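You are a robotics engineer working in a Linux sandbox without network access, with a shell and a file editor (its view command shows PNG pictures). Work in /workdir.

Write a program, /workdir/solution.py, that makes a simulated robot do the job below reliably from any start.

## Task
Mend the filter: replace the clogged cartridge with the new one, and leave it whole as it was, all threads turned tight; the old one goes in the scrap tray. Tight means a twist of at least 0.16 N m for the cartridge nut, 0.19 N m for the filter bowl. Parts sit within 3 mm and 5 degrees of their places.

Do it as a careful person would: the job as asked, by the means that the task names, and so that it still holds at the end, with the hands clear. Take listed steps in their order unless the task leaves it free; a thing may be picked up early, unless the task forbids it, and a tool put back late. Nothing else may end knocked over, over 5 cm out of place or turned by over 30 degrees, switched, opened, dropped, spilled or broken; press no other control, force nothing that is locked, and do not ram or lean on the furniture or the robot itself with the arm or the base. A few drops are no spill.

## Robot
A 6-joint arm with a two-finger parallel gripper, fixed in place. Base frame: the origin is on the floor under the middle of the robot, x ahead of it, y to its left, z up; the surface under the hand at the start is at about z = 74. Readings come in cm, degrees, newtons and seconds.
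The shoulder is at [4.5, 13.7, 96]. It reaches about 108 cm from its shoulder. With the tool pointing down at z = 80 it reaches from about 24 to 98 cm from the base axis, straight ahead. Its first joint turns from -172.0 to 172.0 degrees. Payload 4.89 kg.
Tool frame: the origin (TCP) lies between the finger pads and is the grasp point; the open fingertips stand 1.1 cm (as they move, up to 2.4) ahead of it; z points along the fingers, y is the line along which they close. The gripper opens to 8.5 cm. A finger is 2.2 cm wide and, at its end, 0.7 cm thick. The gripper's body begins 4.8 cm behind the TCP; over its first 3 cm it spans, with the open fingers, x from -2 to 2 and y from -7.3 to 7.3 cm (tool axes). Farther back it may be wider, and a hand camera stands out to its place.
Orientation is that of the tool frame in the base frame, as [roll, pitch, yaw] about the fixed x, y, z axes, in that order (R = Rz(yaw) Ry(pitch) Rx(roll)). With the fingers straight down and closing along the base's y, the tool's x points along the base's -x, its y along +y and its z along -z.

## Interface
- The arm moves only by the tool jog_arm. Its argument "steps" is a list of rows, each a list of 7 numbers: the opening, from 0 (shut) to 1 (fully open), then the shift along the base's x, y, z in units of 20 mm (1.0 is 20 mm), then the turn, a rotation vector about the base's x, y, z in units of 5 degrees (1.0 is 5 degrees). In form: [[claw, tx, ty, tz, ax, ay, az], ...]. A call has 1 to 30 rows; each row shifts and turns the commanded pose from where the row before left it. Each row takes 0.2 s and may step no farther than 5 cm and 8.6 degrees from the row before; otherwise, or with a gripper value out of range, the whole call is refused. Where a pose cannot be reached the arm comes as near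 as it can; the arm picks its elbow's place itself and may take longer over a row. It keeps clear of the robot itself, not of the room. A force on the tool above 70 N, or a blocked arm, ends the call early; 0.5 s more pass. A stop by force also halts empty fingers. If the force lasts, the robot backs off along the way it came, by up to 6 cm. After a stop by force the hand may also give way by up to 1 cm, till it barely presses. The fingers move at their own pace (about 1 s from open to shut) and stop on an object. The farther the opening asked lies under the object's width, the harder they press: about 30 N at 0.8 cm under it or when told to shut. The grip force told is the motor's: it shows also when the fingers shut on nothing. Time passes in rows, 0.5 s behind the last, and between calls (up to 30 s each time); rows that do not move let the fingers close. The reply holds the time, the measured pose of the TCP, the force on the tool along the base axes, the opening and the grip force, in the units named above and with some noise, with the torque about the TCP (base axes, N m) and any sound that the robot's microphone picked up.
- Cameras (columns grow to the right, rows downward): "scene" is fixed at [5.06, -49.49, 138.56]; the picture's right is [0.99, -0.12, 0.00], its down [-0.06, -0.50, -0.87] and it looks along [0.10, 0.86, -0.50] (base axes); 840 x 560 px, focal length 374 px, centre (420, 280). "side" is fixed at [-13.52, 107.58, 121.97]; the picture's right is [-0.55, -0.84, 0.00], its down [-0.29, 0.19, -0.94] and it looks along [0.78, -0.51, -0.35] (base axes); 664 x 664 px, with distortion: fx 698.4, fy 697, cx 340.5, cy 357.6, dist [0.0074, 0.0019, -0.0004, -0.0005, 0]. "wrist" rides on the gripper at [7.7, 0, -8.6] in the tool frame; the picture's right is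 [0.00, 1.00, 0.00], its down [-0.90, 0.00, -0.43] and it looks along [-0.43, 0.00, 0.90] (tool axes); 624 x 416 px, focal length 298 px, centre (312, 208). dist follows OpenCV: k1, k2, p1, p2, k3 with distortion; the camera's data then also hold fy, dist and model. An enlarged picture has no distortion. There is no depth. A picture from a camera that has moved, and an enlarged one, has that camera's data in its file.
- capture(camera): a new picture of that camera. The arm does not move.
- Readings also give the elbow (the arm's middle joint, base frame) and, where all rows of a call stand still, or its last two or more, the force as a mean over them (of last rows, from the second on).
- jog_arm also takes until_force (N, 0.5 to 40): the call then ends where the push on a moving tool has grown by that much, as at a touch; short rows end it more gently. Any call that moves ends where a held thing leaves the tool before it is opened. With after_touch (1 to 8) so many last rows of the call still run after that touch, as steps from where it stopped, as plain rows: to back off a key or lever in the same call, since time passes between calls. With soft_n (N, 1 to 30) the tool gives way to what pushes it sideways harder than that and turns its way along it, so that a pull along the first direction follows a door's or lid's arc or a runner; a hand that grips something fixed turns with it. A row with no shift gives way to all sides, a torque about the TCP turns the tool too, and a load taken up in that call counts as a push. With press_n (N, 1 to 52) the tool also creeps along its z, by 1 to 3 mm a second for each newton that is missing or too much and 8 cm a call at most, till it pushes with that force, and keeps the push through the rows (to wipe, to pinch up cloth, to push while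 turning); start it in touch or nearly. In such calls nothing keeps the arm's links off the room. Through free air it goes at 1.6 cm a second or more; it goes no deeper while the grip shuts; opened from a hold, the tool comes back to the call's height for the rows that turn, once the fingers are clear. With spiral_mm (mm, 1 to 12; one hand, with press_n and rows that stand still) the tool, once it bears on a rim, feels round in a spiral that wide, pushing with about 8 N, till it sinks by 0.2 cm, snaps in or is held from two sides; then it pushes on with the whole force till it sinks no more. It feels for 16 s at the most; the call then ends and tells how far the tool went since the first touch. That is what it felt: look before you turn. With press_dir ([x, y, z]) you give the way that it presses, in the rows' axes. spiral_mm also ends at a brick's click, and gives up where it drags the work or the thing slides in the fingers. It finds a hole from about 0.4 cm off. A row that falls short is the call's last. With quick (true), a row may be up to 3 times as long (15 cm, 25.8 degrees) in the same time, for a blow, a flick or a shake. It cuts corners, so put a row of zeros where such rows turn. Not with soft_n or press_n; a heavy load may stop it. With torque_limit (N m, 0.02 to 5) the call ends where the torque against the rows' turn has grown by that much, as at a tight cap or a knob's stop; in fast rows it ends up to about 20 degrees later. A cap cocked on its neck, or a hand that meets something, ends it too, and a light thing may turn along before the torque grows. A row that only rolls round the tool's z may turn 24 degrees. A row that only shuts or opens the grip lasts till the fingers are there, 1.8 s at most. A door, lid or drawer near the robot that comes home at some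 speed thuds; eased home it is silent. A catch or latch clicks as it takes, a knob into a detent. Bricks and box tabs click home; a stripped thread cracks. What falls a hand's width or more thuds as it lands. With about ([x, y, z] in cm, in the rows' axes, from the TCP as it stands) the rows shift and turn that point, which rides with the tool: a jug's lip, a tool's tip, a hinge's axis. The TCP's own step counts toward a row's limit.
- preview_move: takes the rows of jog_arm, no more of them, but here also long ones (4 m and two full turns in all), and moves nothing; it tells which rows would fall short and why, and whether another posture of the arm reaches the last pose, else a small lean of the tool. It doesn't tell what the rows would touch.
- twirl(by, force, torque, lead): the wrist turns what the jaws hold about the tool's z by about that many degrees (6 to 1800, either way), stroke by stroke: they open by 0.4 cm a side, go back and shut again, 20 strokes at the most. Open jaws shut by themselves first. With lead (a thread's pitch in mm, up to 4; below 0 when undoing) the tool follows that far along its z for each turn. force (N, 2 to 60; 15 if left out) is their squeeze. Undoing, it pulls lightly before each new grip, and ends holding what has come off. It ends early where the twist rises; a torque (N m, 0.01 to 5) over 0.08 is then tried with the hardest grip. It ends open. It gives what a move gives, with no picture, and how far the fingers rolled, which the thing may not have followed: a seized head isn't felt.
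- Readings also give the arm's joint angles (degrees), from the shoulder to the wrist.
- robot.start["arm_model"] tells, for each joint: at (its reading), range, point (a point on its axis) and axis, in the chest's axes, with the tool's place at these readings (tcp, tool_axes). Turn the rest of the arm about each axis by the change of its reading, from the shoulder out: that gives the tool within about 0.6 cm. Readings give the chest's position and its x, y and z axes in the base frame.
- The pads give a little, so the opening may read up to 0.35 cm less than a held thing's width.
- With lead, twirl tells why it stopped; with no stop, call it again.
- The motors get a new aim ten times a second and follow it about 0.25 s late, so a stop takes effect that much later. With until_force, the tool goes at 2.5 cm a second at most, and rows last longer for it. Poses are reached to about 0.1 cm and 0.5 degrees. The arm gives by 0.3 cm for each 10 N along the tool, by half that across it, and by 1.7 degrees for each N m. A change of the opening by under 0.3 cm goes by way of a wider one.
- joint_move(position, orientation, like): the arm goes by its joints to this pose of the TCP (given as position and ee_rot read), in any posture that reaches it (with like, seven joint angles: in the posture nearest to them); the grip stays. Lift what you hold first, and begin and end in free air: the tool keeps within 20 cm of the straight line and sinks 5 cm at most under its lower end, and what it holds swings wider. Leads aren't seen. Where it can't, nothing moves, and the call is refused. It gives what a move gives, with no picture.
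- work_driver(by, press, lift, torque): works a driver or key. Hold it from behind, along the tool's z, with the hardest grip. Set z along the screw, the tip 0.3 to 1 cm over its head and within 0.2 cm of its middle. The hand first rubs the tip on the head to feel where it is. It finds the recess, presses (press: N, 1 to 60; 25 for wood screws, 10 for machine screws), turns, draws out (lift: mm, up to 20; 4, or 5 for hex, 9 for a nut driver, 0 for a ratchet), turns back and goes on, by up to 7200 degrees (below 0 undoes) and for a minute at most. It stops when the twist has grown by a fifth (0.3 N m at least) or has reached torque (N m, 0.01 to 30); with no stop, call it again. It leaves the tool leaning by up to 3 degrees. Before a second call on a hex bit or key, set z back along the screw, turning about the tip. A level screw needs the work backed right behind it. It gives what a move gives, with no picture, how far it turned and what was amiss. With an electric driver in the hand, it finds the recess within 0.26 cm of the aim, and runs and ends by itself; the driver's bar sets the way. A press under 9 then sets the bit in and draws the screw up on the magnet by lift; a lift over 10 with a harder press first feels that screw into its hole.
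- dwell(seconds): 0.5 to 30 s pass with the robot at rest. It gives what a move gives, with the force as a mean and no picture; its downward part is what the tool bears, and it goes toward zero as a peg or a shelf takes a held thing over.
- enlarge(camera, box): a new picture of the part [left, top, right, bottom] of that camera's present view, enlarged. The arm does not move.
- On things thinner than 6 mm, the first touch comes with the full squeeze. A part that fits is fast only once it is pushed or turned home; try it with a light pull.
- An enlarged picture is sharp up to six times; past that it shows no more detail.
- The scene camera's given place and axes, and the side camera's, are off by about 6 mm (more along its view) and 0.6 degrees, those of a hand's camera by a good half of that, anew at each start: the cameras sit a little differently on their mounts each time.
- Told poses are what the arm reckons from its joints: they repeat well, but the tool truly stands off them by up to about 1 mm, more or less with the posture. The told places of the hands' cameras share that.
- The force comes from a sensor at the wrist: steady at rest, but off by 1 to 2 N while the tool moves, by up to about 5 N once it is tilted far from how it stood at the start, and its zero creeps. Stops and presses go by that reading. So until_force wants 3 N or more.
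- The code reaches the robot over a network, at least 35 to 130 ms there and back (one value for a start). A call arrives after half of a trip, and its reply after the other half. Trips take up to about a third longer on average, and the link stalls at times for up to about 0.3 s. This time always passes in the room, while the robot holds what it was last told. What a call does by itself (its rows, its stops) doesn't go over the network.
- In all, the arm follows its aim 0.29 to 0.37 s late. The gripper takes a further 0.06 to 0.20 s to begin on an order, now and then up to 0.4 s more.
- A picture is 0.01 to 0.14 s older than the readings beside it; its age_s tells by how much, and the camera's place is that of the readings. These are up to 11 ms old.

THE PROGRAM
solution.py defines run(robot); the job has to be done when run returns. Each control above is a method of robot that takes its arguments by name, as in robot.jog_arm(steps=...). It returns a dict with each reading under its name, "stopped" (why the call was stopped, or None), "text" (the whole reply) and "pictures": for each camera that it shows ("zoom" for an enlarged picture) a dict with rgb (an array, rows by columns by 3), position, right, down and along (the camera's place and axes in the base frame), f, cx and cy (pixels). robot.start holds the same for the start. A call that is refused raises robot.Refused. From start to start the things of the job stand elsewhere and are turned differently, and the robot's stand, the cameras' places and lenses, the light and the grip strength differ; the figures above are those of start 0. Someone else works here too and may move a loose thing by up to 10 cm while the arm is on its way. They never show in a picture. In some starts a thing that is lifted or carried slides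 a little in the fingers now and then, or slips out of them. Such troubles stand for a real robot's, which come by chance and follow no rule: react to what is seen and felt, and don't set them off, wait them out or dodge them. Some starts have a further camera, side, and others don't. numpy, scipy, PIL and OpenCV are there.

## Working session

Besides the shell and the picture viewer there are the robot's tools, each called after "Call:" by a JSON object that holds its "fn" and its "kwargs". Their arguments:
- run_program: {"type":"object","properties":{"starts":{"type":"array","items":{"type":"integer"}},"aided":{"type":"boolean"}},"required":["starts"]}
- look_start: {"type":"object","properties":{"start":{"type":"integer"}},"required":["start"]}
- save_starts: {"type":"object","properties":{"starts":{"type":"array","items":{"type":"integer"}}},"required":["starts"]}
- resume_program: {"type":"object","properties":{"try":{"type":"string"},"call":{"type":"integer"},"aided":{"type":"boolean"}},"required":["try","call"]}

Start 0 reads:
time_s: 0.0
position: [52.98, 18.4, 105.78]
ee_rot: [180.0, 0.1, 179.9]
force: [0.0, 0.0, 0.0]
torque: [0.0, 0.0, 0.0]
gripper_width: 8.53
grasp_force: 0.0
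joint angles: [6.0, 0.5, 0.0, 102.1, 102.6, 90.0, 6.1]
elbow: [6.32, 0.71, 138.49]
chest position: [0.01, 0.0, 96.01]
chest axes: [[1.0, 0.0, 0.0], [0.0, 1.0, 0.0], [0.0, 0.0, 1.0]]
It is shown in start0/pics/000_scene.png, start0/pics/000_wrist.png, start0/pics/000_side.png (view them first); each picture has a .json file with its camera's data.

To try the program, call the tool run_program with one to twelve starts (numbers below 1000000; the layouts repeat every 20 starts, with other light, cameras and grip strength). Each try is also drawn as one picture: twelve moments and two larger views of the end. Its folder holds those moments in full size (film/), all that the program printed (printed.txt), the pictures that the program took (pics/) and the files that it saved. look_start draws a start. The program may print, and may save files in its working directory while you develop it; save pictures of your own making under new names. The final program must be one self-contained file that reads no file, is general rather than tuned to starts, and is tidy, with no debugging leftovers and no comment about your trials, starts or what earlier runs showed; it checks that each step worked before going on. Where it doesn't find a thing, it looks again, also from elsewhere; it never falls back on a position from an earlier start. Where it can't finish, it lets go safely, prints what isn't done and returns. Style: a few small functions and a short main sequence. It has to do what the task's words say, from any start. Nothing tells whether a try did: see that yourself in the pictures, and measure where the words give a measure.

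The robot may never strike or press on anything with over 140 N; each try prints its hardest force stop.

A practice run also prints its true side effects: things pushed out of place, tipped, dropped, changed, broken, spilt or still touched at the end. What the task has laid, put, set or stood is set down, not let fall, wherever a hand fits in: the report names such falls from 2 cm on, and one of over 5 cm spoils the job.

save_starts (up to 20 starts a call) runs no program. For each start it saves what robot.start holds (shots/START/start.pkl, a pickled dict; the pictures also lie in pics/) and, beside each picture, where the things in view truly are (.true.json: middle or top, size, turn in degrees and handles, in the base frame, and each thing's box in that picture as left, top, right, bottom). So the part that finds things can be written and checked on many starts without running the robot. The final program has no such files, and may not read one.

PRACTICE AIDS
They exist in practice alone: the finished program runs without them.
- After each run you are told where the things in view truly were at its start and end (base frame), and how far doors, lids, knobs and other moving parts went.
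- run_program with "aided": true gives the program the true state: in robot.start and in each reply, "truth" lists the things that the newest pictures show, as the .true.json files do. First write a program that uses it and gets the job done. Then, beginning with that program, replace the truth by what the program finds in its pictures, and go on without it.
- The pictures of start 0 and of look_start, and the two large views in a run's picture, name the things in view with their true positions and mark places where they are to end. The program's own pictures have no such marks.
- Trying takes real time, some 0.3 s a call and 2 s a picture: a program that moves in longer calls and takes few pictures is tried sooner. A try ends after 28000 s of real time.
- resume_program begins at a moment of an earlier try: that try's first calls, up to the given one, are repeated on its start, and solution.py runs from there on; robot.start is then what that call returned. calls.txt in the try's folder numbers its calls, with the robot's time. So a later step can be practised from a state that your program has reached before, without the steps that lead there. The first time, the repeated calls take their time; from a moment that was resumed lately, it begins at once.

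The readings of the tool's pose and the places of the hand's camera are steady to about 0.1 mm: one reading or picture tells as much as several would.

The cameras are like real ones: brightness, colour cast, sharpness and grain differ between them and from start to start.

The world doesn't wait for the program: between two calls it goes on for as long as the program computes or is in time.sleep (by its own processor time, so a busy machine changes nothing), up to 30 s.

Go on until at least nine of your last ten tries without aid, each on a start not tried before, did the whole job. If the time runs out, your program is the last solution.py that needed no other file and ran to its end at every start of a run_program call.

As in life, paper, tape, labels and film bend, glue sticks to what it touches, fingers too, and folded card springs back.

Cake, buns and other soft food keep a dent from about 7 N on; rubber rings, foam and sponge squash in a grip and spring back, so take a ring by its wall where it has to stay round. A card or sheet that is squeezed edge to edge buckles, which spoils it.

```bash
cd /workdir; ls -laR . | head -50; for f in start0/pics/*.json; do echo $f; cat $f; echo; done; nproc; free -g; python3 -V
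```

```text
.:
total 16
drwxr-xr-x  4 agent agent 4096 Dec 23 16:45 .
drwxr-xr-x 22 root  root  4096 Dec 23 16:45 ..
drwxr-xr-x  2 agent agent 4096 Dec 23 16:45 pics
drwxr-xr-x  3 agent agent 4096 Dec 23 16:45 start0

./pics:
total 8
drwxr-xr-x 2 agent agent 4096 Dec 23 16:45 .
drwxr-xr-x 4 agent agent 4096 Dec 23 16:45 ..

./start0:
total 12
drwxr-xr-x 3 agent agent 4096 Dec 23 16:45 .
drwxr-xr-x 4 agent agent 4096 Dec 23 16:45 ..
drwxr-xr-x 2 agent agent 4096 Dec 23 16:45 pics

./start0/pics:
total 1580
drwxr-xr-x 2 agent agent   4096 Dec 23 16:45 .
drwxr-xr-x 3 agent agent   4096 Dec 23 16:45 ..
-rw-r--r-- 1 agent agent    193 Jan  1  1970 000_scene.json
-rw-r--r-- 1 agent agent 642313 Jan  1  1970 000_scene.png
-rw-r--r-- 1 agent agent    276 Jan  1  1970 000_side.json
-rw-r--r-- 1 agent agent 557265 Jan  1  1970 000_side.png
-rw-r--r-- 1 agent agent    195 Jan  1  1970 000_wrist.json
-rw-r--r-- 1 agent agent 392029 Jan  1  1970 000_wrist.png
start0/pics/000_scene.json
{"position": [5.06, -49.49, 138.56], "right": [0.9928, -0.1198, 0.0], "down": [-0.06, -0.497, -0.8657], "along": [0.1037, 0.8594, -0.5006], "f": 373.8, "cx": 420.0, "cy": 280.0, "age_s": 0.074}
start0/pics/000_side.json
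{"position": [-13.52, 107.58, 121.97], "right": [-0.5482, -0.8364, 0.0], "down": [-0.2902, 0.1902, -0.9379], "along": [0.7844, -0.5141, -0.347], "f": 698.4, "cx": 340.5, "cy": 357.6, "fy": 697.0, "dist": [0.0074, 0.0019, -0.0004, -0.0005, 0], "model": "radial", "age_s": 0.04}
start0/pics/000_wrist.json
{"position": [45.29, 18.39, 114.44], "right": [0.0013, 1.0, -0.0012], "down": [0.9024, -0.0007, 0.4307], "along": [0.4307, -0.0016, -0.9024], "f": 297.5, "cx": 312.0, "cy": 208.0, "age_s": 0.054}
2
               total        used        free      shared  buff/cache   available
Mem:               3           0           3           0           0           3
Swap:              0           0           0
Python 3.13.15
```

View /workdir/start0/pics/000_scene.png

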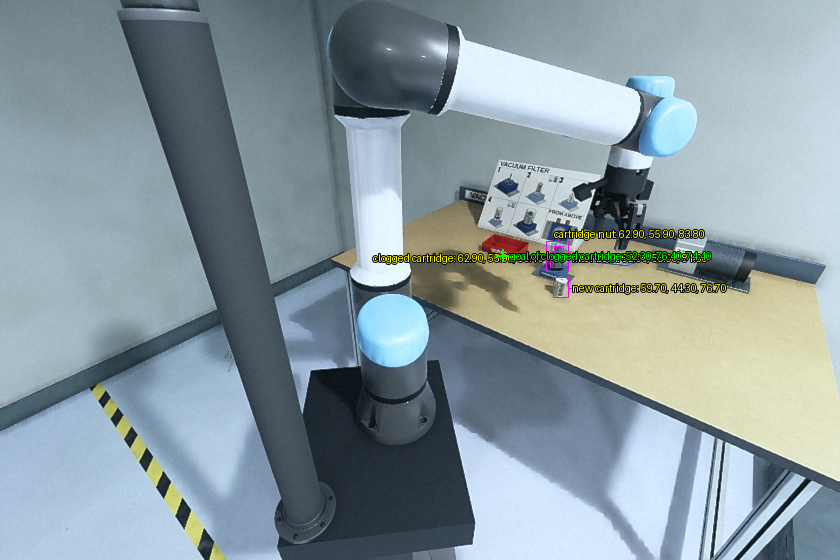

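View /workdir/start0/pics/000_wrist.png

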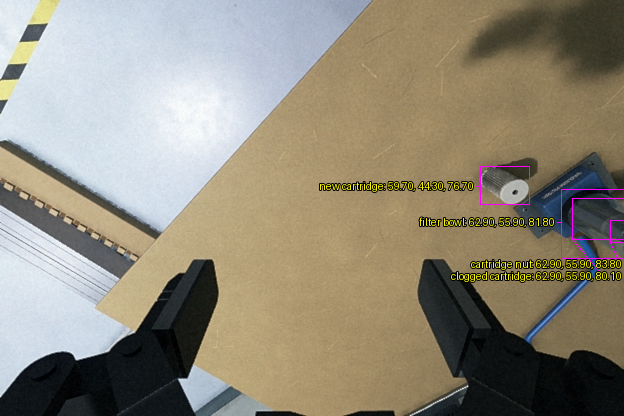

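View /workdir/start0/pics/000_side.png

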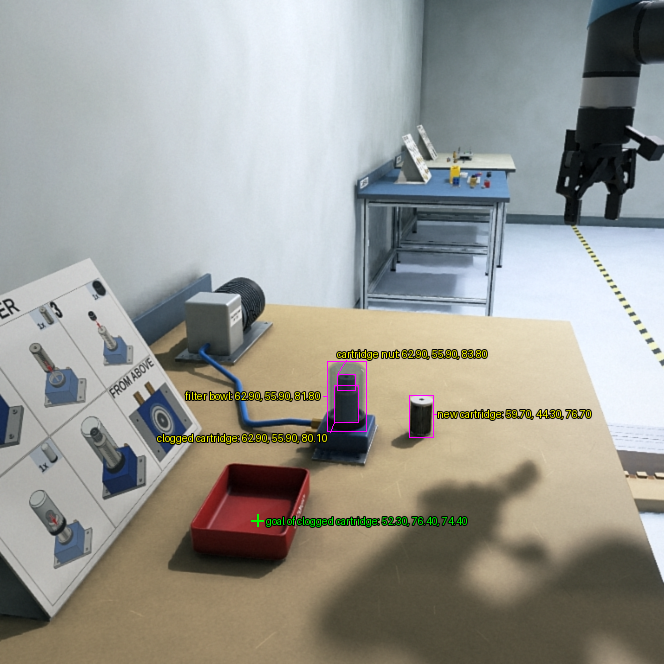

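Call:
{"fn": "save_starts", "kwargs": {"starts": [0,1,2,3,4,5,6,7,8,9,10,11,12,13,14,15,16,17,18,19]}}

```text
shots/0: start.pkl, pics/000_scene.true.json, pics/000_wrist.true.json, pics/000_side.true.json
shots/1: start.pkl, pics/000_scene.true.json, pics/000_wrist.true.json, pics/000_side.true.json
shots/2: start.pkl, pics/000_scene.true.json, pics/000_wrist.true.json, pics/000_side.true.json
shots/3: start.pkl, pics/000_scene.true.json, pics/000_wrist.true.json, pics/000_side.true.json
shots/4: start.pkl, pics/000_scene.true.json, pics/000_wrist.true.json, pics/000_side.true.json
shots/5: start.pkl, pics/000_scene.true.json, pics/000_wrist.true.json, pics/000_side.true.json
shots/6: start.pkl, pics/000_scene.true.json, pics/000_wrist.true.json, pics/000_side.true.json
shots/7: start.pkl, pics/000_scene.true.json, pics/000_wrist.true.json, pics/000_side.true.json
shots/8: start.pkl, pics/000_scene.true.json, pics/000_wrist.true.json, pics/000_side.true.json
shots/9: start.pkl, pics/000_scene.true.json, pics/000_wrist.true.json, pics/000_side.true.json
shots/10: start.pkl, pics/000_scene.true.json, pics/000_wrist.true.json, pics/000_side.true.json
shots/11: start.pkl, pics/000_scene.true.json, pics/000_wrist.true.json, pics/000_side.true.json
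shots/12: start.pkl, pics/000_scene.true.json, pics/000_wrist.true.json, pics/000_side.true.json
shots/13: start.pkl, pics/000_scene.true.json, pics/000_wrist.true.json, pics/000_side.true.json
shots/14: start.pkl, pics/000_scene.true.json, pics/000_wrist.true.json, pics/000_side.true.json
shots/15: start.pkl, pics/000_scene.true.json, pics/000_wrist.true.json, pics/000_side.true.json
shots/16: start.pkl, pics/000_scene.true.json, pics/000_wrist.true.json, pics/000_side.true.json
shots/17: start.pkl, pics/000_scene.true.json, pics/000_wrist.true.json, pics/000_side.true.json
shots/18: start.pkl, pics/000_scene.true.json, pics/000_wrist.true.json, pics/000_side.true.json
shots/19: start.pkl, pics/000_scene.true.json, pics/000_wrist.true.json, pics/000_side.true.json
```

```bash
cd /workdir; ls -R shots | head -40; cat shots/0/pics/*.true.json | head -200; pip list 2>/dev/null
```

```text
shots:
0
1
10
11
12
13
14
15
16
17
18
19
2
3
4
5
6
7
8
9

shots/0:
pics
start.pkl

shots/0/pics:
000_scene.json
000_scene.png
000_scene.true.json
000_side.json
000_side.png
000_side.true.json
000_wrist.json
000_wrist.png
000_wrist.true.json

shots/1:
pics
start.pkl
{"time_s": 0.0, "things": [{"name": "new cartridge", "centre": [59.7, 44.3, 76.7], "size": [3.4, 3.4, 5.5], "yaw": 164.0, "tilt": 0, "foot_top_z": [74.0, 79.5], "box": [553, 277, 568, 297]}, {"name": "cartridge nut", "centre": [62.9, 55.9, 83.8], "size": [2.5, 2.5, 1.8], "yaw": -45.0, "tilt": 0, "foot_top_z": [82.9, 84.7], "box": [554, 246, 563, 254]}, {"name": "filter bowl", "centre": [62.9, 55.9, 81.8], "size": [5.6, 5.5, 8.8], "yaw": -45.0, "tilt": 0, "foot_top_z": [77.4, 86.2], "box": [546, 241, 568, 271]}, {"name": "clogged cartridge", "centre": [62.9, 55.9, 80.1], "size": [3.4, 3.4, 5.5], "yaw": -45.0, "tilt": 0, "foot_top_z":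 [77.4, 82.9], "box": [550, 251, 563, 267]}, {"name": "scrap", "top": [52.3, 76.4, 74.4], "size": [14.4, 10.4], "yaw": -42.0}]}{"time_s": 0.0, "things": [{"name": "new cartridge", "centre": [59.7, 44.3, 76.7], "size": [3.4, 3.4, 5.5], "yaw": 164.0, "tilt": 0, "foot_top_z": [74.0, 79.5], "box": [409, 395, 433, 437]}, {"name": "cartridge nut", "centre": [62.9, 55.9, 83.8], "size": [2.5, 2.5, 1.8], "yaw": -45.0, "tilt": 0, "foot_top_z": [82.9, 84.7], "box": [337, 374, 355, 390]}, {"name": "filter bowl", "centre": [62.9, 55.9, 81.8], "size": [5.6, 5.5, 8.8], "yaw": -45.0, "tilt": 0, "foot_top_z": [77.4, 86.2], "box": [327, 361, 366, 431]}, {"name": "clogged cartridge", "centre": [62.9, 55.9, 80.1], "size": [3.4, 3.4, 5.5], "yaw": -45.0, "tilt": 0, "foot_top_z": [77.4, 82.9], "box": [334, 385, 358, 422]}, {"name": "scrap", "top": [52.3, 76.4, 74.4], "size": [14.4, 10.4], "yaw": -42.0}]}{"time_s": 0.0, "things": [{"name": "new cartridge", "centre": [59.7, 44.3, 76.7], "size": [3.4, 3.4, 5.5], "yaw": 164.0, "tilt": 0, "foot_top_z": [74.0, 79.5], "box": [480, 166, 529, 204]}, {"name": "cartridge nut", "centre": [62.9, 55.9, 83.8], "size": [2.5, 2.5, 1.8], "yaw": -45.0, "tilt": 0, "foot_top_z": [82.9, 84.7], "box": [610, 220, 624, 242]}, {"name": "filter bowl", "centre": [62.9, 55.9, 81.8], "size": [5.6, 5.5, 8.8], "yaw": -45.0, "tilt": 0, "foot_top_z": [77.4, 86.2], "box": [561, 189, 624, 258]}, {"name": "clogged cartridge", "centre": [62.9, 55.9, 80.1], "size": [3.4, 3.4, 5.5], "yaw": -45.0, "tilt": 0, "foot_top_z": [77.4, 82.9], "box": [572, 198, 624, 239]}, {"name": "scrap", "top": [52.3, 76.4, 74.4], "size": [14.4, 10.4], "yaw": -42.0}]}
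```

```bash
cd /workdir; cat > show.py <<'E'
import pickle, json, numpy as np
for s in range(20):
    d=pickle.load(open(f'shots/{s}/start.pkl','rb'))
    if s==0:
        for k,v in d.items():
            if k!='pictures': print(k,':',v)
        for k,v in d['pictures'].items(): print(k,{a:(b if a!='rgb' else b.shape) for a,b in v.items()})
    print('---',s,d['position'],d['ee_rot'],d['joint angles'] if 'joint angles' in d else '', list(d['pictures']))
    for k,v in d['pictures'].items(): print('   ',k,v['position'],v['along'],v['f'],v['rgb'].shape, v.get('dist'))
    seen={}
    for c in ['scene','side','wrist']:
        try: t=json.load(open(f'shots/{s}/pics/000_{c}.true.json'))
        except: continue
        for x in t['things']:
            seen.setdefault(x['name'],[x,[]])[1].append(c)
    for n,(x,c) in seen.items(): print('      ',n,x.get('centre',x.get('top')),x['size'],x['yaw'],x.get('foot_top_z'),c)
E
python3 show.py
```

```text
stopped : None
text : time_s: 0.0
position: [52.98, 18.4, 105.78]
ee_rot: [180.0, 0.1, 179.9]
force: [0.0, 0.0, 0.0]
torque: [0.0, 0.0, 0.0]
gripper_width: 8.53
grasp_force: 0.0
joint angles: [6.0, 0.5, 0.0, 102.1, 102.6, 90.0, 6.1]
elbow: [6.32, 0.71, 138.49]
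chest position: [0.01, 0.0, 96.01]
chest axes: [[1.0, 0.0, 0.0], [0.0, 1.0, 0.0], [0.0, 0.0, 1.0]]
time_s : 0.0
position : [52.98, 18.4, 105.78]
ee_rot : [180.0, 0.1, 179.9]
force : [0.0, 0.0, 0.0]
torque : [0.0, 0.0, 0.0]
gripper_width : 8.53
grasp_force : 0.0
joint angles : [6.0, 0.5, 0.0, 102.1, 102.6, 90.0, 6.1]
elbow : [6.32, 0.71, 138.49]
chest position : [0.01, 0.0, 96.01]
chest axes : [[1.0, 0.0, 0.0], [0.0, 1.0, 0.0], [0.0, 0.0, 1.0]]
arm_model : {'at': [6.02, 0.48, 0.0, 102.07, 102.63, 90.04, 6.07], 'range': [[-170.0, 170.0], [-95.0, 112.0], [0.0, 0.0], [2.0, 164.0], [-66.0, 273.0], [-170.0, 170.0], [-175.0, 175.0]], 'point': [[6.0, 0.0, 0.0], [4.55, 13.72, 0.0], [4.55, 13.72, 0.0], [6.28, 0.73, 42.5], [44.33, 4.75, 33.98], [43.0, 17.38, 33.98], [52.96, 18.42, 24.0]], 'axis': [[0.0, 0.0, 1.0], [-0.1049, 0.9945, 0.0], [0.0, 0.0, 0.0], [-0.1049, 0.9945, 0.0], [0.1049, -0.9945, 0.0], [-0.9945, -0.1049, -0.0014], [0.0015, -0.0006, -1.0]], 'slides': [False, False, False, False, False, False, False], 'tcp': [52.98, 18.41, 9.79], 'tool_axes': [[-1.0, 0.0009, -0.0015], [0.0009, 1.0, -0.0006], [0.0015, -0.0006, -1.0]]}
scene {'position': array([  5.06, -49.49, 138.56]), 'right': array([ 0.9928, -0.1198,  0.    ]), 'down': array([-0.06  , -0.497 , -0.8657]), 'along': array([ 0.1037,  0.8594, -0.5006]), 'f': 373.8, 'cx': 420.0, 'cy': 280.0, 'age_s': 0.074, 'rgb': (560, 840, 3)}
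wrist {'position': array([ 45.29,  18.39, 114.44]), 'right': array([ 0.0013,  1.    , -0.0012]), 'down': array([ 9.024e-01, -7.000e-04,  4.307e-01]), 'along': array([ 0.4307, -0.0016, -0.9024]), 'f': 297.5, 'cx': 312.0, 'cy': 208.0, 'age_s': 0.054, 'rgb': (416, 624, 3)}
side {'position': array([-13.52, 107.58, 121.97]), 'right': array([-0.5482, -0.8364,  0.    ]), 'down': array([-0.2902,  0.1902, -0.9379]), 'along': array([ 0.7844, -0.5141, -0.347 ]), 'f': 698.4, 'cx': 340.5, 'cy': 357.6, 'fy': 697.0, 'dist': array([ 0.0074,  0.0019, -0.0004, -0.0005,  0.    ]), 'model': 'radial', 'age_s': 0.04, 'rgb': (664, 664, 3)}
--- 0 [52.98, 18.4, 105.78] [180.0, 0.1, 179.9] [6.0, 0.5, 0.0, 102.1, 102.6, 90.0, 6.1] ['scene', 'wrist', 'side']
    scene [  5.06 -49.49 138.56] [ 0.1037  0.8594 -0.5006] 373.8 (560, 840, 3) None
    wrist [ 45.29  18.39 114.44] [ 0.4307 -0.0016 -0.9024] 297.5 (416, 624, 3) None
    side [-13.52 107.58 121.97] [ 0.7844 -0.5141 -0.347 ] 698.4 (664, 664, 3) [ 0.0074  0.0019 -0.0004 -0.0005  0.    ]
       new cartridge [59.7, 44.3, 76.7] [3.4, 3.4, 5.5] 164.0 [74.0, 79.5] ['scene', 'side', 'wrist']
       cartridge nut [62.9, 55.9, 83.8] [2.5, 2.5, 1.8] -45.0 [82.9, 84.7] ['scene', 'side', 'wrist']
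       filter bowl [62.9, 55.9, 81.8] [5.6, 5.5, 8.8] -45.0 [77.4, 86.2] ['scene', 'side', 'wrist']
       clogged cartridge [62.9, 55.9, 80.1] [3.4, 3.4, 5.5] -45.0 [77.4, 82.9] ['scene', 'side', 'wrist']
       scrap [52.3, 76.4, 74.4] [14.4, 10.4] -42.0 None ['scene', 'side', 'wrist']
--- 1 [55.5, 7.54, 105.67] [180.0, 0.0, -180.0] [-6.9, 0.0, 0.0, 102.7, 102.8, 90.0, -6.9] ['scene', 'wrist', 'side']
    scene [  5.28 -49.61 138.52] [ 0.474   0.6702 -0.5711] 357.8 (560, 840, 3) None
    wrist [ 47.82   7.57 114.32] [ 0.4306 -0.0013 -0.9026] 297.5 (416, 624, 3) None
    side [-11.1   85.27 117.54] [ 0.8396 -0.436  -0.3241] 681.8 (664, 664, 3) [ 0.0074  0.0019 -0.0004 -0.0005  0.    ]
       new cartridge [79.4, 37.8, 76.7] [3.4, 3.4, 5.5] 1.0 [74.0, 79.5] ['scene', 'side', 'wrist']
       cartridge nut [62.9, 41.7, 83.8] [2.5, 2.5, 1.8] -45.0 [82.9, 84.7] ['scene', 'side', 'wrist']
       filter bowl [62.9, 41.7, 81.8] [5.6, 5.5, 8.8] -45.0 [77.4, 86.2] ['scene', 'side', 'wrist']
       clogged cartridge [62.9, 41.7, 80.1] [3.4, 3.4, 5.5] -45.0 [77.4, 82.9] ['scene', 'side', 'wrist']
       scrap [52.3, 62.2, 74.4] [14.4, 10.4] -42.0 None ['scene', 'side', 'wrist']
--- 2 [54.56, -12.88, 109.57] [180.0, 0.0, -180.0] [-30.4, -0.7, 0.0, 97.6, 97.0, 90.0, -30.3] ['scene', 'wrist', 'side']
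    scene [ 22.34  64.71 138.47] [ 0.5772 -0.5041 -0.6425] 356.1 (560, 840, 3) None
    wrist [ 46.89 -12.87 118.22] [ 4.303e-01 -2.000e-04 -9.027e-01] 297.5 (416, 624, 3) None
    side [ 96.24 -47.43 125.15] [-0.4344  0.8373 -0.3319] 693.6 (664, 664, 3) [ 0.0074  0.0019 -0.0004 -0.0005  0.    ]
       new cartridge [89.3, 33.8, 76.7] [3.4, 3.4, 5.5] 28.0 [74.0, 79.5] ['scene', 'side', 'wrist']
       cartridge nut [70.0, 41.7, 83.8] [2.5, 2.5, 1.8] -45.0 [82.9, 84.7] ['scene', 'side', 'wrist']
       filter bowl [70.0, 41.7, 81.8] [5.6, 5.5, 8.8] -45.0 [77.4, 86.2] ['scene', 'side', 'wrist']
       clogged cartridge [70.0, 41.7, 80.1] [3.4, 3.4, 5.5] -45.0 [77.4, 82.9] ['scene', 'side', 'wrist']
       scrap [59.4, 62.2, 74.4] [14.4, 10.4] -42.0 None ['scene', 'side', 'wrist']
--- 3 [55.94, -3.94, 106.99] [-179.9, 0.0, 180.0] [-20.0, -0.4, 0.0, 101.1, 100.8, 90.1, -20.0] ['scene', 'wrist', 'side']
    scene [  4.94 -64.56 154.47] [-0.1052  0.7489 -0.6543] 394.7 (560, 840, 3) None
    wrist [ 48.28  -3.92 115.65] [ 0.4304 -0.0015 -0.9027] 297.5 (416, 624, 3) None
    side [ 76.77 -46.96 116.88] [-0.2216  0.939  -0.263 ] 951.2 (664, 664, 3) [ 0.0074  0.0019 -0.0004 -0.0005  0.    ]
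       new cartridge [69.4, 24.3, 76.7] [3.4, 3.4, 5.5] -125.0 [74.0, 79.5] ['scene', 'side', 'wrist']
       cartridge nut [66.5, 45.3, 83.8] [2.5, 2.5, 1.8] -45.0 [82.9, 84.7] ['scene', 'side', 'wrist']
       filter bowl [66.5, 45.3, 81.8] [5.6, 5.5, 8.8] -45.0 [77.4, 86.2] ['scene', 'side', 'wrist']
       clogged cartridge [66.5, 45.3, 80.1] [3.4, 3.4, 5.5] -45.0 [77.4, 82.9] ['scene', 'side', 'wrist']
       scrap [55.9, 65.8, 74.4] [14.4, 10.4] -42.0 None ['scene', 'side', 'wrist']
--- 4 [60.33, 3.84, 108.84] [180.0, 0.0, -180.0] [-10.2, 5.3, 0.0, 92.4, 97.8, 90.0, -10.2] ['scene', 'wrist', 'side']
    scene [  5.48 -64.67 138.79] [ 0.826   0.5544 -0.1021] 416.2 (560, 840, 3) None
    wrist [ 52.61   3.83 117.48] [ 4.309e-01  9.000e-04 -9.025e-01] 297.5 (416, 624, 3) None
    side [ 95.29 -30.08 124.82] [-0.4142  0.8358 -0.3604] 837.7 (664, 664, 3) [ 0.0074  0.0019 -0.0004 -0.0005  0.    ]
       new cartridge [84.3, 40.1, 76.7] [3.4, 3.4, 5.5] 127.0 [74.0, 79.5] ['scene', 'side', 'wrist']
       cartridge nut [66.5, 45.3, 83.8] [2.5, 2.5, 1.8] -45.0 [82.9, 84.7] ['scene', 'side', 'wrist']
       filter bowl [66.5, 45.3, 81.8] [5.6, 5.5, 8.8] -45.0 [77.4, 86.2] ['scene', 'side', 'wrist']
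       clogged cartridge [66.5, 45.3, 80.1] [3.4, 3.4, 5.5] -45.0 [77.4, 82.9] ['scene', 'side', 'wrist']
       scrap [55.8, 65.8, 74.4] [14.4, 10.4] -42.0 None ['scene', 'side', 'wrist']
--- 5 [26.88, 37.48, 112.72] [180.0, 0.0, 180.0] [42.7, -11.4, 0.0, 102.5, 91.1, 90.0, 42.7] ['scene', 'wrist', 'side']
    scene [ 21.95 -49.47 138.61] [-0.0799  0.9127 -0.4007] 342.7 (560, 840, 3) None
    wrist [ 19.21  37.46 121.38] [ 4.311e-01 -7.000e-04 -9.023e-01] 297.5 (416, 624, 3) None
    side [ -9.47  76.44 127.28] [ 0.8424 -0.3737 -0.3882] 682.2 (664, 664, 3) [ 0.0074  0.0019 -0.0004 -0.0005  0.    ]
       new cartridge [71.3, 35.8, 76.7] [3.4, 3.4, 5.5] 94.0 [74.0, 79.5] ['scene', 'side', 'wrist']
       cartridge nut [77.1, 41.7, 83.8] [2.5, 2.5, 1.8] -45.0 [82.9, 84.7] ['scene', 'side', 'wrist']
       filter bowl [77.1, 41.7, 81.8] [5.6, 5.5, 8.8] -45.0 [77.4, 86.2] ['scene', 'side', 'wrist']
       clogged cartridge [77.1, 41.7, 80.1] [3.4, 3.4, 5.5] -45.0 [77.4, 82.9] ['scene', 'side', 'wrist']
       scrap [66.5, 62.2, 74.4] [14.4, 10.4] -42.0 None ['scene', 'side', 'wrist']
--- 6 [50.74, 37.33, 108.5] [180.0, 0.0, 180.0] [26.6, 10.6, 0.0, 86.8, 97.4, 90.0, 26.5] ['scene', 'wrist', 'side']
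    scene [  5.05 -49.43 138.75] [ 0.0767  0.9845 -0.158 ] 331.4 (560, 840, 3) None
    wrist [ 43.07  37.27 117.18] [ 4.304e-01  7.000e-04 -9.027e-01] 297.5 (416, 624, 3) None
    side [ 87.41 -27.5  116.27] [-0.2768  0.9132 -0.2991] 913.0 (664, 664, 3) [ 0.0074  0.0019 -0.0004 -0.0005  0.    ]
       new cartridge [78.2, 31.6, 76.7] [3.4, 3.4, 5.5] 150.0 [74.0, 79.5] ['scene', 'side', 'wrist']
       cartridge nut [70.0, 48.8, 83.8] [2.5, 2.5, 1.8] -45.0 [82.9, 84.7] ['scene', 'side', 'wrist']
       filter bowl [70.0, 48.8, 81.8] [5.6, 5.5, 8.8] -45.0 [77.4, 86.2] ['scene', 'side', 'wrist']
       clogged cartridge [70.0, 48.8, 80.1] [3.4, 3.4, 5.5] -45.0 [77.4, 82.9] ['scene', 'side', 'wrist']
       scrap [59.4, 69.3, 74.4] [14.4, 10.4] -42.0 None ['scene', 'side', 'wrist']
--- 7 [58.84, 24.66, 105.69] [180.0, 0.0, 180.0] [11.7, 11.3, 0.0, 90.1, 101.4, 90.0, 11.7] ['scene', 'wrist', 'side']
    scene [  4.96 -49.41 138.83] [-0.0724  0.997  -0.0288] 290.6 (560, 840, 3) None
    wrist [ 51.15  24.63 114.34] [ 0.4312  0.0012 -0.9023] 297.5 (416, 624, 3) None
    side [113.53 -10.91 113.57] [-0.6878  0.6721 -0.2742] 689.3 (664, 664, 3) [ 0.0074  0.0019 -0.0004 -0.0005  0.    ]
       new cartridge [75.4, 30.3, 76.7] [3.4, 3.4, 5.5] 71.0 [74.0, 79.5] ['scene', 'side', 'wrist']
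       cartridge nut [62.9, 41.7, 83.8] [2.5, 2.5, 1.8] -45.0 [82.9, 84.7] ['scene', 'side', 'wrist']
       filter bowl [62.9, 41.7, 81.8] [5.6, 5.5, 8.8] -45.0 [77.4, 86.2] ['scene', 'side', 'wrist']
       clogged cartridge [62.9, 41.7, 80.1] [3.4, 3.4, 5.5] -45.0 [77.4, 82.9] ['scene', 'side', 'wrist']
       scrap [52.3, 62.2, 74.4] [14.4, 10.4] -42.0 None ['scene', 'side', 'wrist']
--- 8 [57.1, 7.03, 108.65] [180.0, 0.0, -179.9] [-7.2, 1.4, 0.0, 96.9, 98.3, 90.0, -7.3] ['scene', 'wrist', 'side']
    scene [  5.52 -64.76 138.78] [ 0.8979  0.4225 -0.1236] 317.3 (560, 840, 3) None
    wrist [ 49.42   7.   117.3 ] [ 4.314e-01 -2.000e-04 -9.022e-01] 297.5 (416, 624, 3) None
    side [-19.17  28.39 124.49] [ 0.9252  0.0404 -0.3774] 854.0 (664, 664, 3) [ 0.0074  0.0019 -0.0004 -0.0005  0.    ]
       new cartridge [50.4, 42.6, 76.7] [3.4, 3.4, 5.5] 165.0 [74.0, 79.5] ['scene', 'side', 'wrist']
       cartridge nut [62.9, 34.7, 83.8] [2.5, 2.5, 1.8] -45.0 [82.9, 84.7] ['scene', 'side', 'wrist']
       filter bowl [62.9, 34.7, 81.8] [5.6, 5.5, 8.8] -45.0 [77.4, 86.2] ['scene', 'side', 'wrist']
       clogged cartridge [62.9, 34.7, 80.1] [3.4, 3.4, 5.5] -45.0 [77.4, 82.9] ['scene', 'side', 'wrist']
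       scrap [52.3, 55.2, 74.4] [14.4, 10.4] -42.0 None ['scene', 'side', 'wrist']
--- 9 [31.35, 51.74, 112.3] [180.0, -0.1, -179.9] [50.4, 9.3, 0.0, 82.8, 92.0, 90.0, 50.4] ['scene', 'wrist', 'side']
    scene [  5.12 -49.5  138.59] [ 0.203   0.8691 -0.451 ] 413.5 (560, 840, 3) None
    wrist [ 23.63  51.72 120.98] [ 0.4284  0.0013 -0.9036] 297.5 (416, 624, 3) None
    side [ 70.49 -18.94 127.34] [-0.3208  0.8409 -0.4358] 769.1 (664, 664, 3) [ 0.0074  0.0019 -0.0004 -0.0005  0.    ]
       new cartridge [51.1, 36.7, 76.7] [3.4, 3.4, 5.5] 43.0 [74.0, 79.5] ['scene', 'side', 'wrist']
       cartridge nut [59.4, 45.3, 83.8] [2.5, 2.5, 1.8] -45.0 [82.9, 84.7] ['scene', 'side', 'wrist']
       filter bowl [59.4, 45.3, 81.8] [5.6, 5.5, 8.8] -45.0 [77.4, 86.2] ['scene', 'side', 'wrist']
       clogged cartridge [59.4, 45.3, 80.1] [3.4, 3.4, 5.5] -45.0 [77.4, 82.9] ['scene', 'side', 'wrist']
       scrap [48.8, 65.8, 74.4] [14.4, 10.4] -42.0 None ['scene', 'side', 'wrist']
       scrap tray [48.8, 65.8, 75.7] [15.0, 11.0, 3.5] -42.0 [74.0, 77.5] ['scene', 'side', 'wrist']
--- 10 [30.69, 40.16, 113.98] [-180.0, 0.0, -180.0] [41.9, -5.4, 0.0, 95.6, 90.2, 90.0, 41.9] ['scene', 'wrist', 'side']
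    scene [ 22.09 -49.52 138.52] [ 0.1522  0.8162 -0.5573] 372.8 (560, 840, 3) None
    wrist [ 23.01  40.16 122.61] [ 4.311e-01  4.000e-04 -9.023e-01] 297.5 (416, 624, 3) None
    side [ 53.26 -33.24 113.52] [-0.1181  0.9611 -0.2497] 927.0 (664, 664, 3) [ 0.0074  0.0019 -0.0004 -0.0005  0.    ]
       new cartridge [48.7, 31.0, 76.7] [3.4, 3.4, 5.5] 91.0 [74.0, 79.5] ['scene', 'side', 'wrist']
       cartridge nut [55.9, 41.7, 83.8] [2.5, 2.5, 1.8] -45.0 [82.9, 84.7] ['scene', 'side', 'wrist']
       filter bowl [55.9, 41.7, 81.8] [5.6, 5.5, 8.8] -45.0 [77.4, 86.2] ['scene', 'side', 'wrist']
       clogged cartridge [55.9, 41.7, 80.1] [3.4, 3.4, 5.5] -45.0 [77.4, 82.9] ['scene', 'side', 'wrist']
       scrap [45.3, 62.2, 74.4] [14.4, 10.4] -42.0 None ['scene', 'side', 'wrist']
--- 11 [57.85, 10.75, 107.4] [-179.9, 0.0, -180.0] [-2.9, 3.5, 0.0, 96.5, 100.0, 90.1, -2.9] ['scene', 'wrist', 'side']
    scene [  5.24 -49.54 138.57] [ 0.4003  0.7807 -0.4799] 371.6 (560, 840, 3) None
    wrist [ 50.15  10.74 116.05] [ 0.4303 -0.0021 -0.9027] 297.5 (416, 624, 3) None
    side [ 72.91 -30.19 126.03] [-0.2218  0.9169 -0.3319] 951.2 (664, 664, 3) [ 0.0074  0.0019 -0.0004 -0.0005  0.    ]
       new cartridge [54.7, 49.1, 76.7] [3.4, 3.4, 5.5] -136.0 [74.0, 79.5] ['scene', 'side', 'wrist']
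       cartridge nut [66.4, 52.4, 83.8] [2.5, 2.5, 1.8] -45.0 [82.9, 84.7] ['scene', 'side', 'wrist']
       filter bowl [66.4, 52.4, 81.8] [5.6, 5.5, 8.8] -45.0 [77.4, 86.2] ['scene', 'side', 'wrist']
       clogged cartridge [66.4, 52.4, 80.1] [3.4, 3.4, 5.5] -45.0 [77.4, 82.9] ['scene', 'side', 'wrist']
       scrap [55.8, 72.9, 74.4] [14.4, 10.4] -42.0 None ['scene', 'side', 'wrist']
--- 12 [60.94, -12.21, 110.24] [180.0, -0.1, 179.9] [-26.3, 7.7, 0.0, 87.7, 95.3, 90.0, -26.2] ['scene', 'wrist', 'side']
    scene [ 21.92 -64.47 138.61] [-0.1421  0.9056 -0.3996] 355.0 (560, 840, 3) None
    wrist [ 53.28 -12.19 118.92] [ 4.284e-01 -7.000e-04 -9.037e-01] 297.5 (416, 624, 3) None
    side [114.55 -37.98 124.08] [-0.61    0.7326 -0.302 ] 629.0 (664, 664, 3) [ 0.0074  0.0019 -0.0004 -0.0005  0.    ]
       new cartridge [55.5, 34.4, 76.7] [3.4, 3.4, 5.5] -179.0 [74.0, 79.5] ['scene', 'side', 'wrist']
       cartridge nut [70.0, 34.7, 83.8] [2.5, 2.5, 1.8] -45.0 [82.9, 84.7] ['scene', 'side', 'wrist']
       filter bowl [70.0, 34.7, 81.8] [5.6, 5.5, 8.8] -45.0 [77.4, 86.2] ['scene', 'side', 'wrist']
       clogged cartridge [70.0, 34.7, 80.1] [3.4, 3.4, 5.5] -45.0 [77.4, 82.9] ['scene', 'side', 'wrist']
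--- 13 [52.8, 18.95, 108.99] [-179.9, 0.0, -179.9] [6.7, -0.3, 0.0, 98.0, 97.8, 90.1, 6.6] ['scene', 'wrist', 'side']
    scene [ 22.4   50.13 154.44] [ 0.682   0.2255 -0.6957] 314.9 (560, 840, 3) None
    wrist [ 45.11  18.98 117.67] [ 4.309e-01  1.000e-04 -9.025e-01] 297.5 (416, 624, 3) None
    side [ 86.64 -58.32 112.7 ] [-0.2921  0.9465 -0.1369] 951.2 (664, 664, 3) [ 0.0074  0.0019 -0.0004 -0.0005  0.    ]
       new cartridge [62.2, 56.2, 76.7] [3.4, 3.4, 5.5] -36.0 [74.0, 79.5] ['scene', 'side', 'wrist']
       cartridge nut [55.9, 48.8, 83.8] [2.5, 2.5, 1.8] -45.0 [82.9, 84.7] ['scene', 'side', 'wrist']
       filter bowl [55.9, 48.8, 81.8] [5.6, 5.5, 8.8] -45.0 [77.4, 86.2] ['scene', 'side', 'wrist']
       clogged cartridge [55.9, 48.8, 80.1] [3.4, 3.4, 5.5] -45.0 [77.4, 82.9] ['scene', 'side', 'wrist']
       scrap [45.3, 69.3, 74.4] [14.4, 10.4] -42.0 None ['scene', 'side', 'wrist']
--- 14 [37.54, 28.59, 105.22] [180.0, -0.1, -179.9] [23.8, -10.7, 0.0, 112.9, 102.1, 90.0, 23.7] ['scene', 'wrist', 'side']
    scene [  5.48 -64.69 138.71] [ 0.8161  0.5273 -0.2365] 368.3 (560, 840, 3) None
    wrist [ 29.89  28.59 113.89] [ 4.286e-01 -9.000e-04 -9.034e-01] 297.5 (416, 624, 3) None
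    side [ 91.85 -36.12 110.84] [-0.3866  0.8935 -0.2287] 925.7 (664, 664, 3) [ 0.0074  0.0019 -0.0004 -0.0005  0.    ]
       new cartridge [82.9, 26.3, 76.7] [3.4, 3.4, 5.5] -5.0 [74.0, 79.5] ['scene', 'side', 'wrist']
       cartridge nut [70.0, 41.7, 83.8] [2.5, 2.5, 1.8] -45.0 [82.9, 84.7] ['scene', 'side', 'wrist']
       filter bowl [70.0, 41.7, 81.8] [5.6, 5.5, 8.8] -45.0 [77.4, 86.2] ['scene', 'side', 'wrist']
       clogged cartridge [70.0, 41.7, 80.1] [3.4, 3.4, 5.5] -45.0 [77.4, 82.9] ['scene', 'side', 'wrist']
       scrap [59.4, 62.2, 74.4] [14.4, 10.4] -42.0 None ['scene', 'side', 'wrist']
--- 15 [41.17, 28.6, 108.36] [-180.0, -0.1, 180.0] [21.9, -7.4, 0.0, 105.6, 98.1, 90.0, 21.9] ['scene', 'wrist', 'side']
    scene [  5.44  64.94 138.47] [ 0.753  -0.0999 -0.6504] 399.5 (560, 840, 3) None
    wrist [ 33.48  28.63 117.03] [ 0.43   -0.0014 -0.9029] 297.5 (416, 624, 3) None
    side [-48.64 103.19 143.75] [ 0.8061 -0.4067 -0.4299] 925.2 (664, 664, 3) [ 0.0074  0.0019 -0.0004 -0.0005  0.    ]
       new cartridge [66.0, 26.4, 76.7] [3.4, 3.4, 5.5] 81.0 [74.0, 79.5] ['scene', 'side', 'wrist']
       cartridge nut [55.9, 48.8, 83.8] [2.5, 2.5, 1.8] -45.0 [82.9, 84.7] ['scene', 'side', 'wrist']
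       filter bowl [55.9, 48.8, 81.8] [5.6, 5.5, 8.8] -45.0 [77.4, 86.2] ['scene', 'side', 'wrist']
       clogged cartridge [55.9, 48.8, 80.1] [3.4, 3.4, 5.5] -45.0 [77.4, 82.9] ['scene', 'side', 'wrist']
       scrap [45.3, 69.3, 74.4] [14.4, 10.4] -42.0 None ['scene', 'side', 'wrist']
--- 16 [5.1, 53.62, 108.38] [-180.0, 0.0, 180.0] [76.5, 4.3, 0.0, 94.3, 98.5, 90.0, 76.5] ['scene', 'wrist', 'side']
    scene [ 22.28 -64.52 138.66] [ 0.4826  0.8188 -0.3109] 418.2 (560, 840, 3) None
    wrist [ -2.63  53.64 117.07] [ 4.307e-01 -1.000e-04 -9.025e-01] 297.5 (416, 624, 3) None
    side [ 85.47 -20.65 110.13] [-0.495   0.8406 -0.2201] 616.9 (664, 664, 3) [ 0.0074  0.0019 -0.0004 -0.0005  0.    ]
       new cartridge [55.9, 30.1, 76.7] [3.4, 3.4, 5.5] -74.0 [74.0, 79.5] ['scene', 'side', 'wrist']
       cartridge nut [55.9, 41.7, 83.8] [2.5, 2.5, 1.8] -45.0 [82.9, 84.7] ['scene', 'side', 'wrist']
       filter bowl [55.9, 41.7, 81.8] [5.6, 5.5, 8.8] -45.0 [77.4, 86.2] ['scene', 'side', 'wrist']
       clogged cartridge [55.9, 41.7, 80.1] [3.4, 3.4, 5.5] -45.0 [77.4, 82.9] ['scene', 'side', 'wrist']
       scrap [45.3, 62.2, 74.4] [14.4, 10.4] -42.0 None ['scene', 'side', 'wrist']
--- 17 [38.22, 49.42, 105.46] [180.0, 0.0, -179.9] [43.7, 12.3, 0.0, 89.3, 101.5, 90.0, 43.7] ['scene', 'wrist', 'side']
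    scene [  5.25 -49.47 154.76] [ 0.4301  0.8915 -0.1424] 322.1 (560, 840, 3) None
    wrist [ 30.53  49.39 114.11] [ 4.288e-01 -3.000e-04 -9.034e-01] 297.5 (416, 624, 3) None
    side [112.08 -91.22 133.42] [-0.3688  0.8942 -0.2536] 951.2 (664, 664, 3) [ 0.0074  0.0019 -0.0004 -0.0005  0.    ]
       new cartridge [53.9, 35.6, 76.7] [3.4, 3.4, 5.5] 38.0 [74.0, 79.5] ['scene', 'side', 'wrist']
       cartridge nut [66.5, 45.3, 83.8] [2.5, 2.5, 1.8] -45.0 [82.9, 84.7] ['scene', 'side', 'wrist']
       filter bowl [66.5, 45.3, 81.8] [5.6, 5.5, 8.8] -45.0 [77.4, 86.2] ['scene', 'side', 'wrist']
       clogged cartridge [66.5, 45.3, 80.1] [3.4, 3.4, 5.5] -45.0 [77.4, 82.9] ['scene', 'side', 'wrist']
       scrap [55.8, 65.8, 74.4] [14.4, 10.4] -42.0 None ['scene', 'side', 'wrist']
       scrap tray [55.8, 65.8, 75.7] [15.0, 11.0, 3.5] -42.0 [74.0, 77.5] ['scene', 'side', 'wrist']
--- 18 [22.63, 50.6, 105.91] [180.0, 0.0, -180.0] [57.3, 4.4, 0.0, 97.7, 102.1, 90.0, 57.2] ['scene', 'wrist', 'side']
    scene [  5.24 -49.59 138.51] [ 0.4075  0.7045 -0.581 ] 430.8 (560, 840, 3) None
    wrist [ 14.97  50.61 114.57] [ 4.312e-01 -9.000e-04 -9.022e-01] 297.5 (416, 624, 3) None
    side [106.36 -21.64 115.68] [-0.6293  0.7186 -0.2958] 726.3 (664, 664, 3) [ 0.0074  0.0019 -0.0004 -0.0005  0.    ]
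       new cartridge [71.1, 23.9, 76.7] [3.4, 3.4, 5.5] -98.0 [74.0, 79.5] ['scene', 'side', 'wrist']
       cartridge nut [59.4, 45.3, 83.8] [2.5, 2.5, 1.8] -45.0 [82.9, 84.7] ['scene', 'side', 'wrist']
       filter bowl [59.4, 45.3, 81.8] [5.6, 5.5, 8.8] -45.0 [77.4, 86.2] ['scene', 'side', 'wrist']
       clogged cartridge [59.4, 45.3, 80.1] [3.4, 3.4, 5.5] -45.0 [77.4, 82.9] ['scene', 'side', 'wrist']
       scrap [48.8, 65.8, 74.4] [14.4, 10.4] -42.0 None ['scene', 'side', 'wrist']
       scrap tray [48.8, 65.8, 75.7] [15.0, 11.0, 3.5] -42.0 [74.0, 77.5] ['scene', 'side', 'wrist']
--- 19 [44.31, 30.49, 114.53] [179.9, 0.1, 179.9] [22.6, -2.9, 0.0, 92.5, 89.7, 89.9, 22.7] ['scene', 'wrist', 'side']
    scene [  5.27 -49.5  138.74] [ 0.4675  0.8631 -0.1913] 431.7 (560, 840, 3) None
    wrist [ 36.65  30.51 123.18] [ 0.4313  0.0013 -0.9021] 297.5 (416, 624, 3) None
    side [ 79.72 -22.28 110.77] [-0.2985  0.9283 -0.2215] 933.0 (664, 664, 3) [ 0.0074  0.0019 -0.0004 -0.0005  0.    ]
       new cartridge [73.1, 40.4, 76.7] [3.4, 3.4, 5.5] 40.0 [74.0, 79.5] ['scene', 'side', 'wrist']
       cartridge nut [66.5, 52.3, 83.8] [2.5, 2.5, 1.8] -45.0 [82.9, 84.7] ['scene', 'side', 'wrist']
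       filter bowl [66.5, 52.3, 81.8] [5.6, 5.5, 8.8] -45.0 [77.4, 86.2] ['scene', 'side', 'wrist']
       clogged cartridge [66.5, 52.3, 80.1] [3.4, 3.4, 5.5] -45.0 [77.4, 82.9] ['scene', 'side', 'wrist']
       scrap [55.9, 72.8, 74.4] [14.4, 10.4] -42.0 None ['scene', 'side', 'wrist']
```

```bash
cd /workdir; cat > mont.py <<'E'
import pickle, numpy as np, cv2
for cam,sc in (('scene',0.5),('wrist',0.67),('side',0.6)):
    ims=[]
    for s in range(20):
        d=pickle.load(open(f'shots/{s}/start.pkl','rb'))
        im=cv2.resize(d['pictures'][cam]['rgb'][...,::-1],None,fx=sc,fy=sc,interpolation=cv2.INTER_AREA).copy()
        cv2.putText(im,str(s),(5,20),0,0.7,(0,0,255),2)
        ims.append(im)
    n=4 if cam!='side' else 5
    cv2.imwrite(f'm_{cam}.png',np.vstack([np.hstack(ims[i:i+n]) for i in range(0,20,n)]))
E
python3 mont.py
```

```text
(no output)
```

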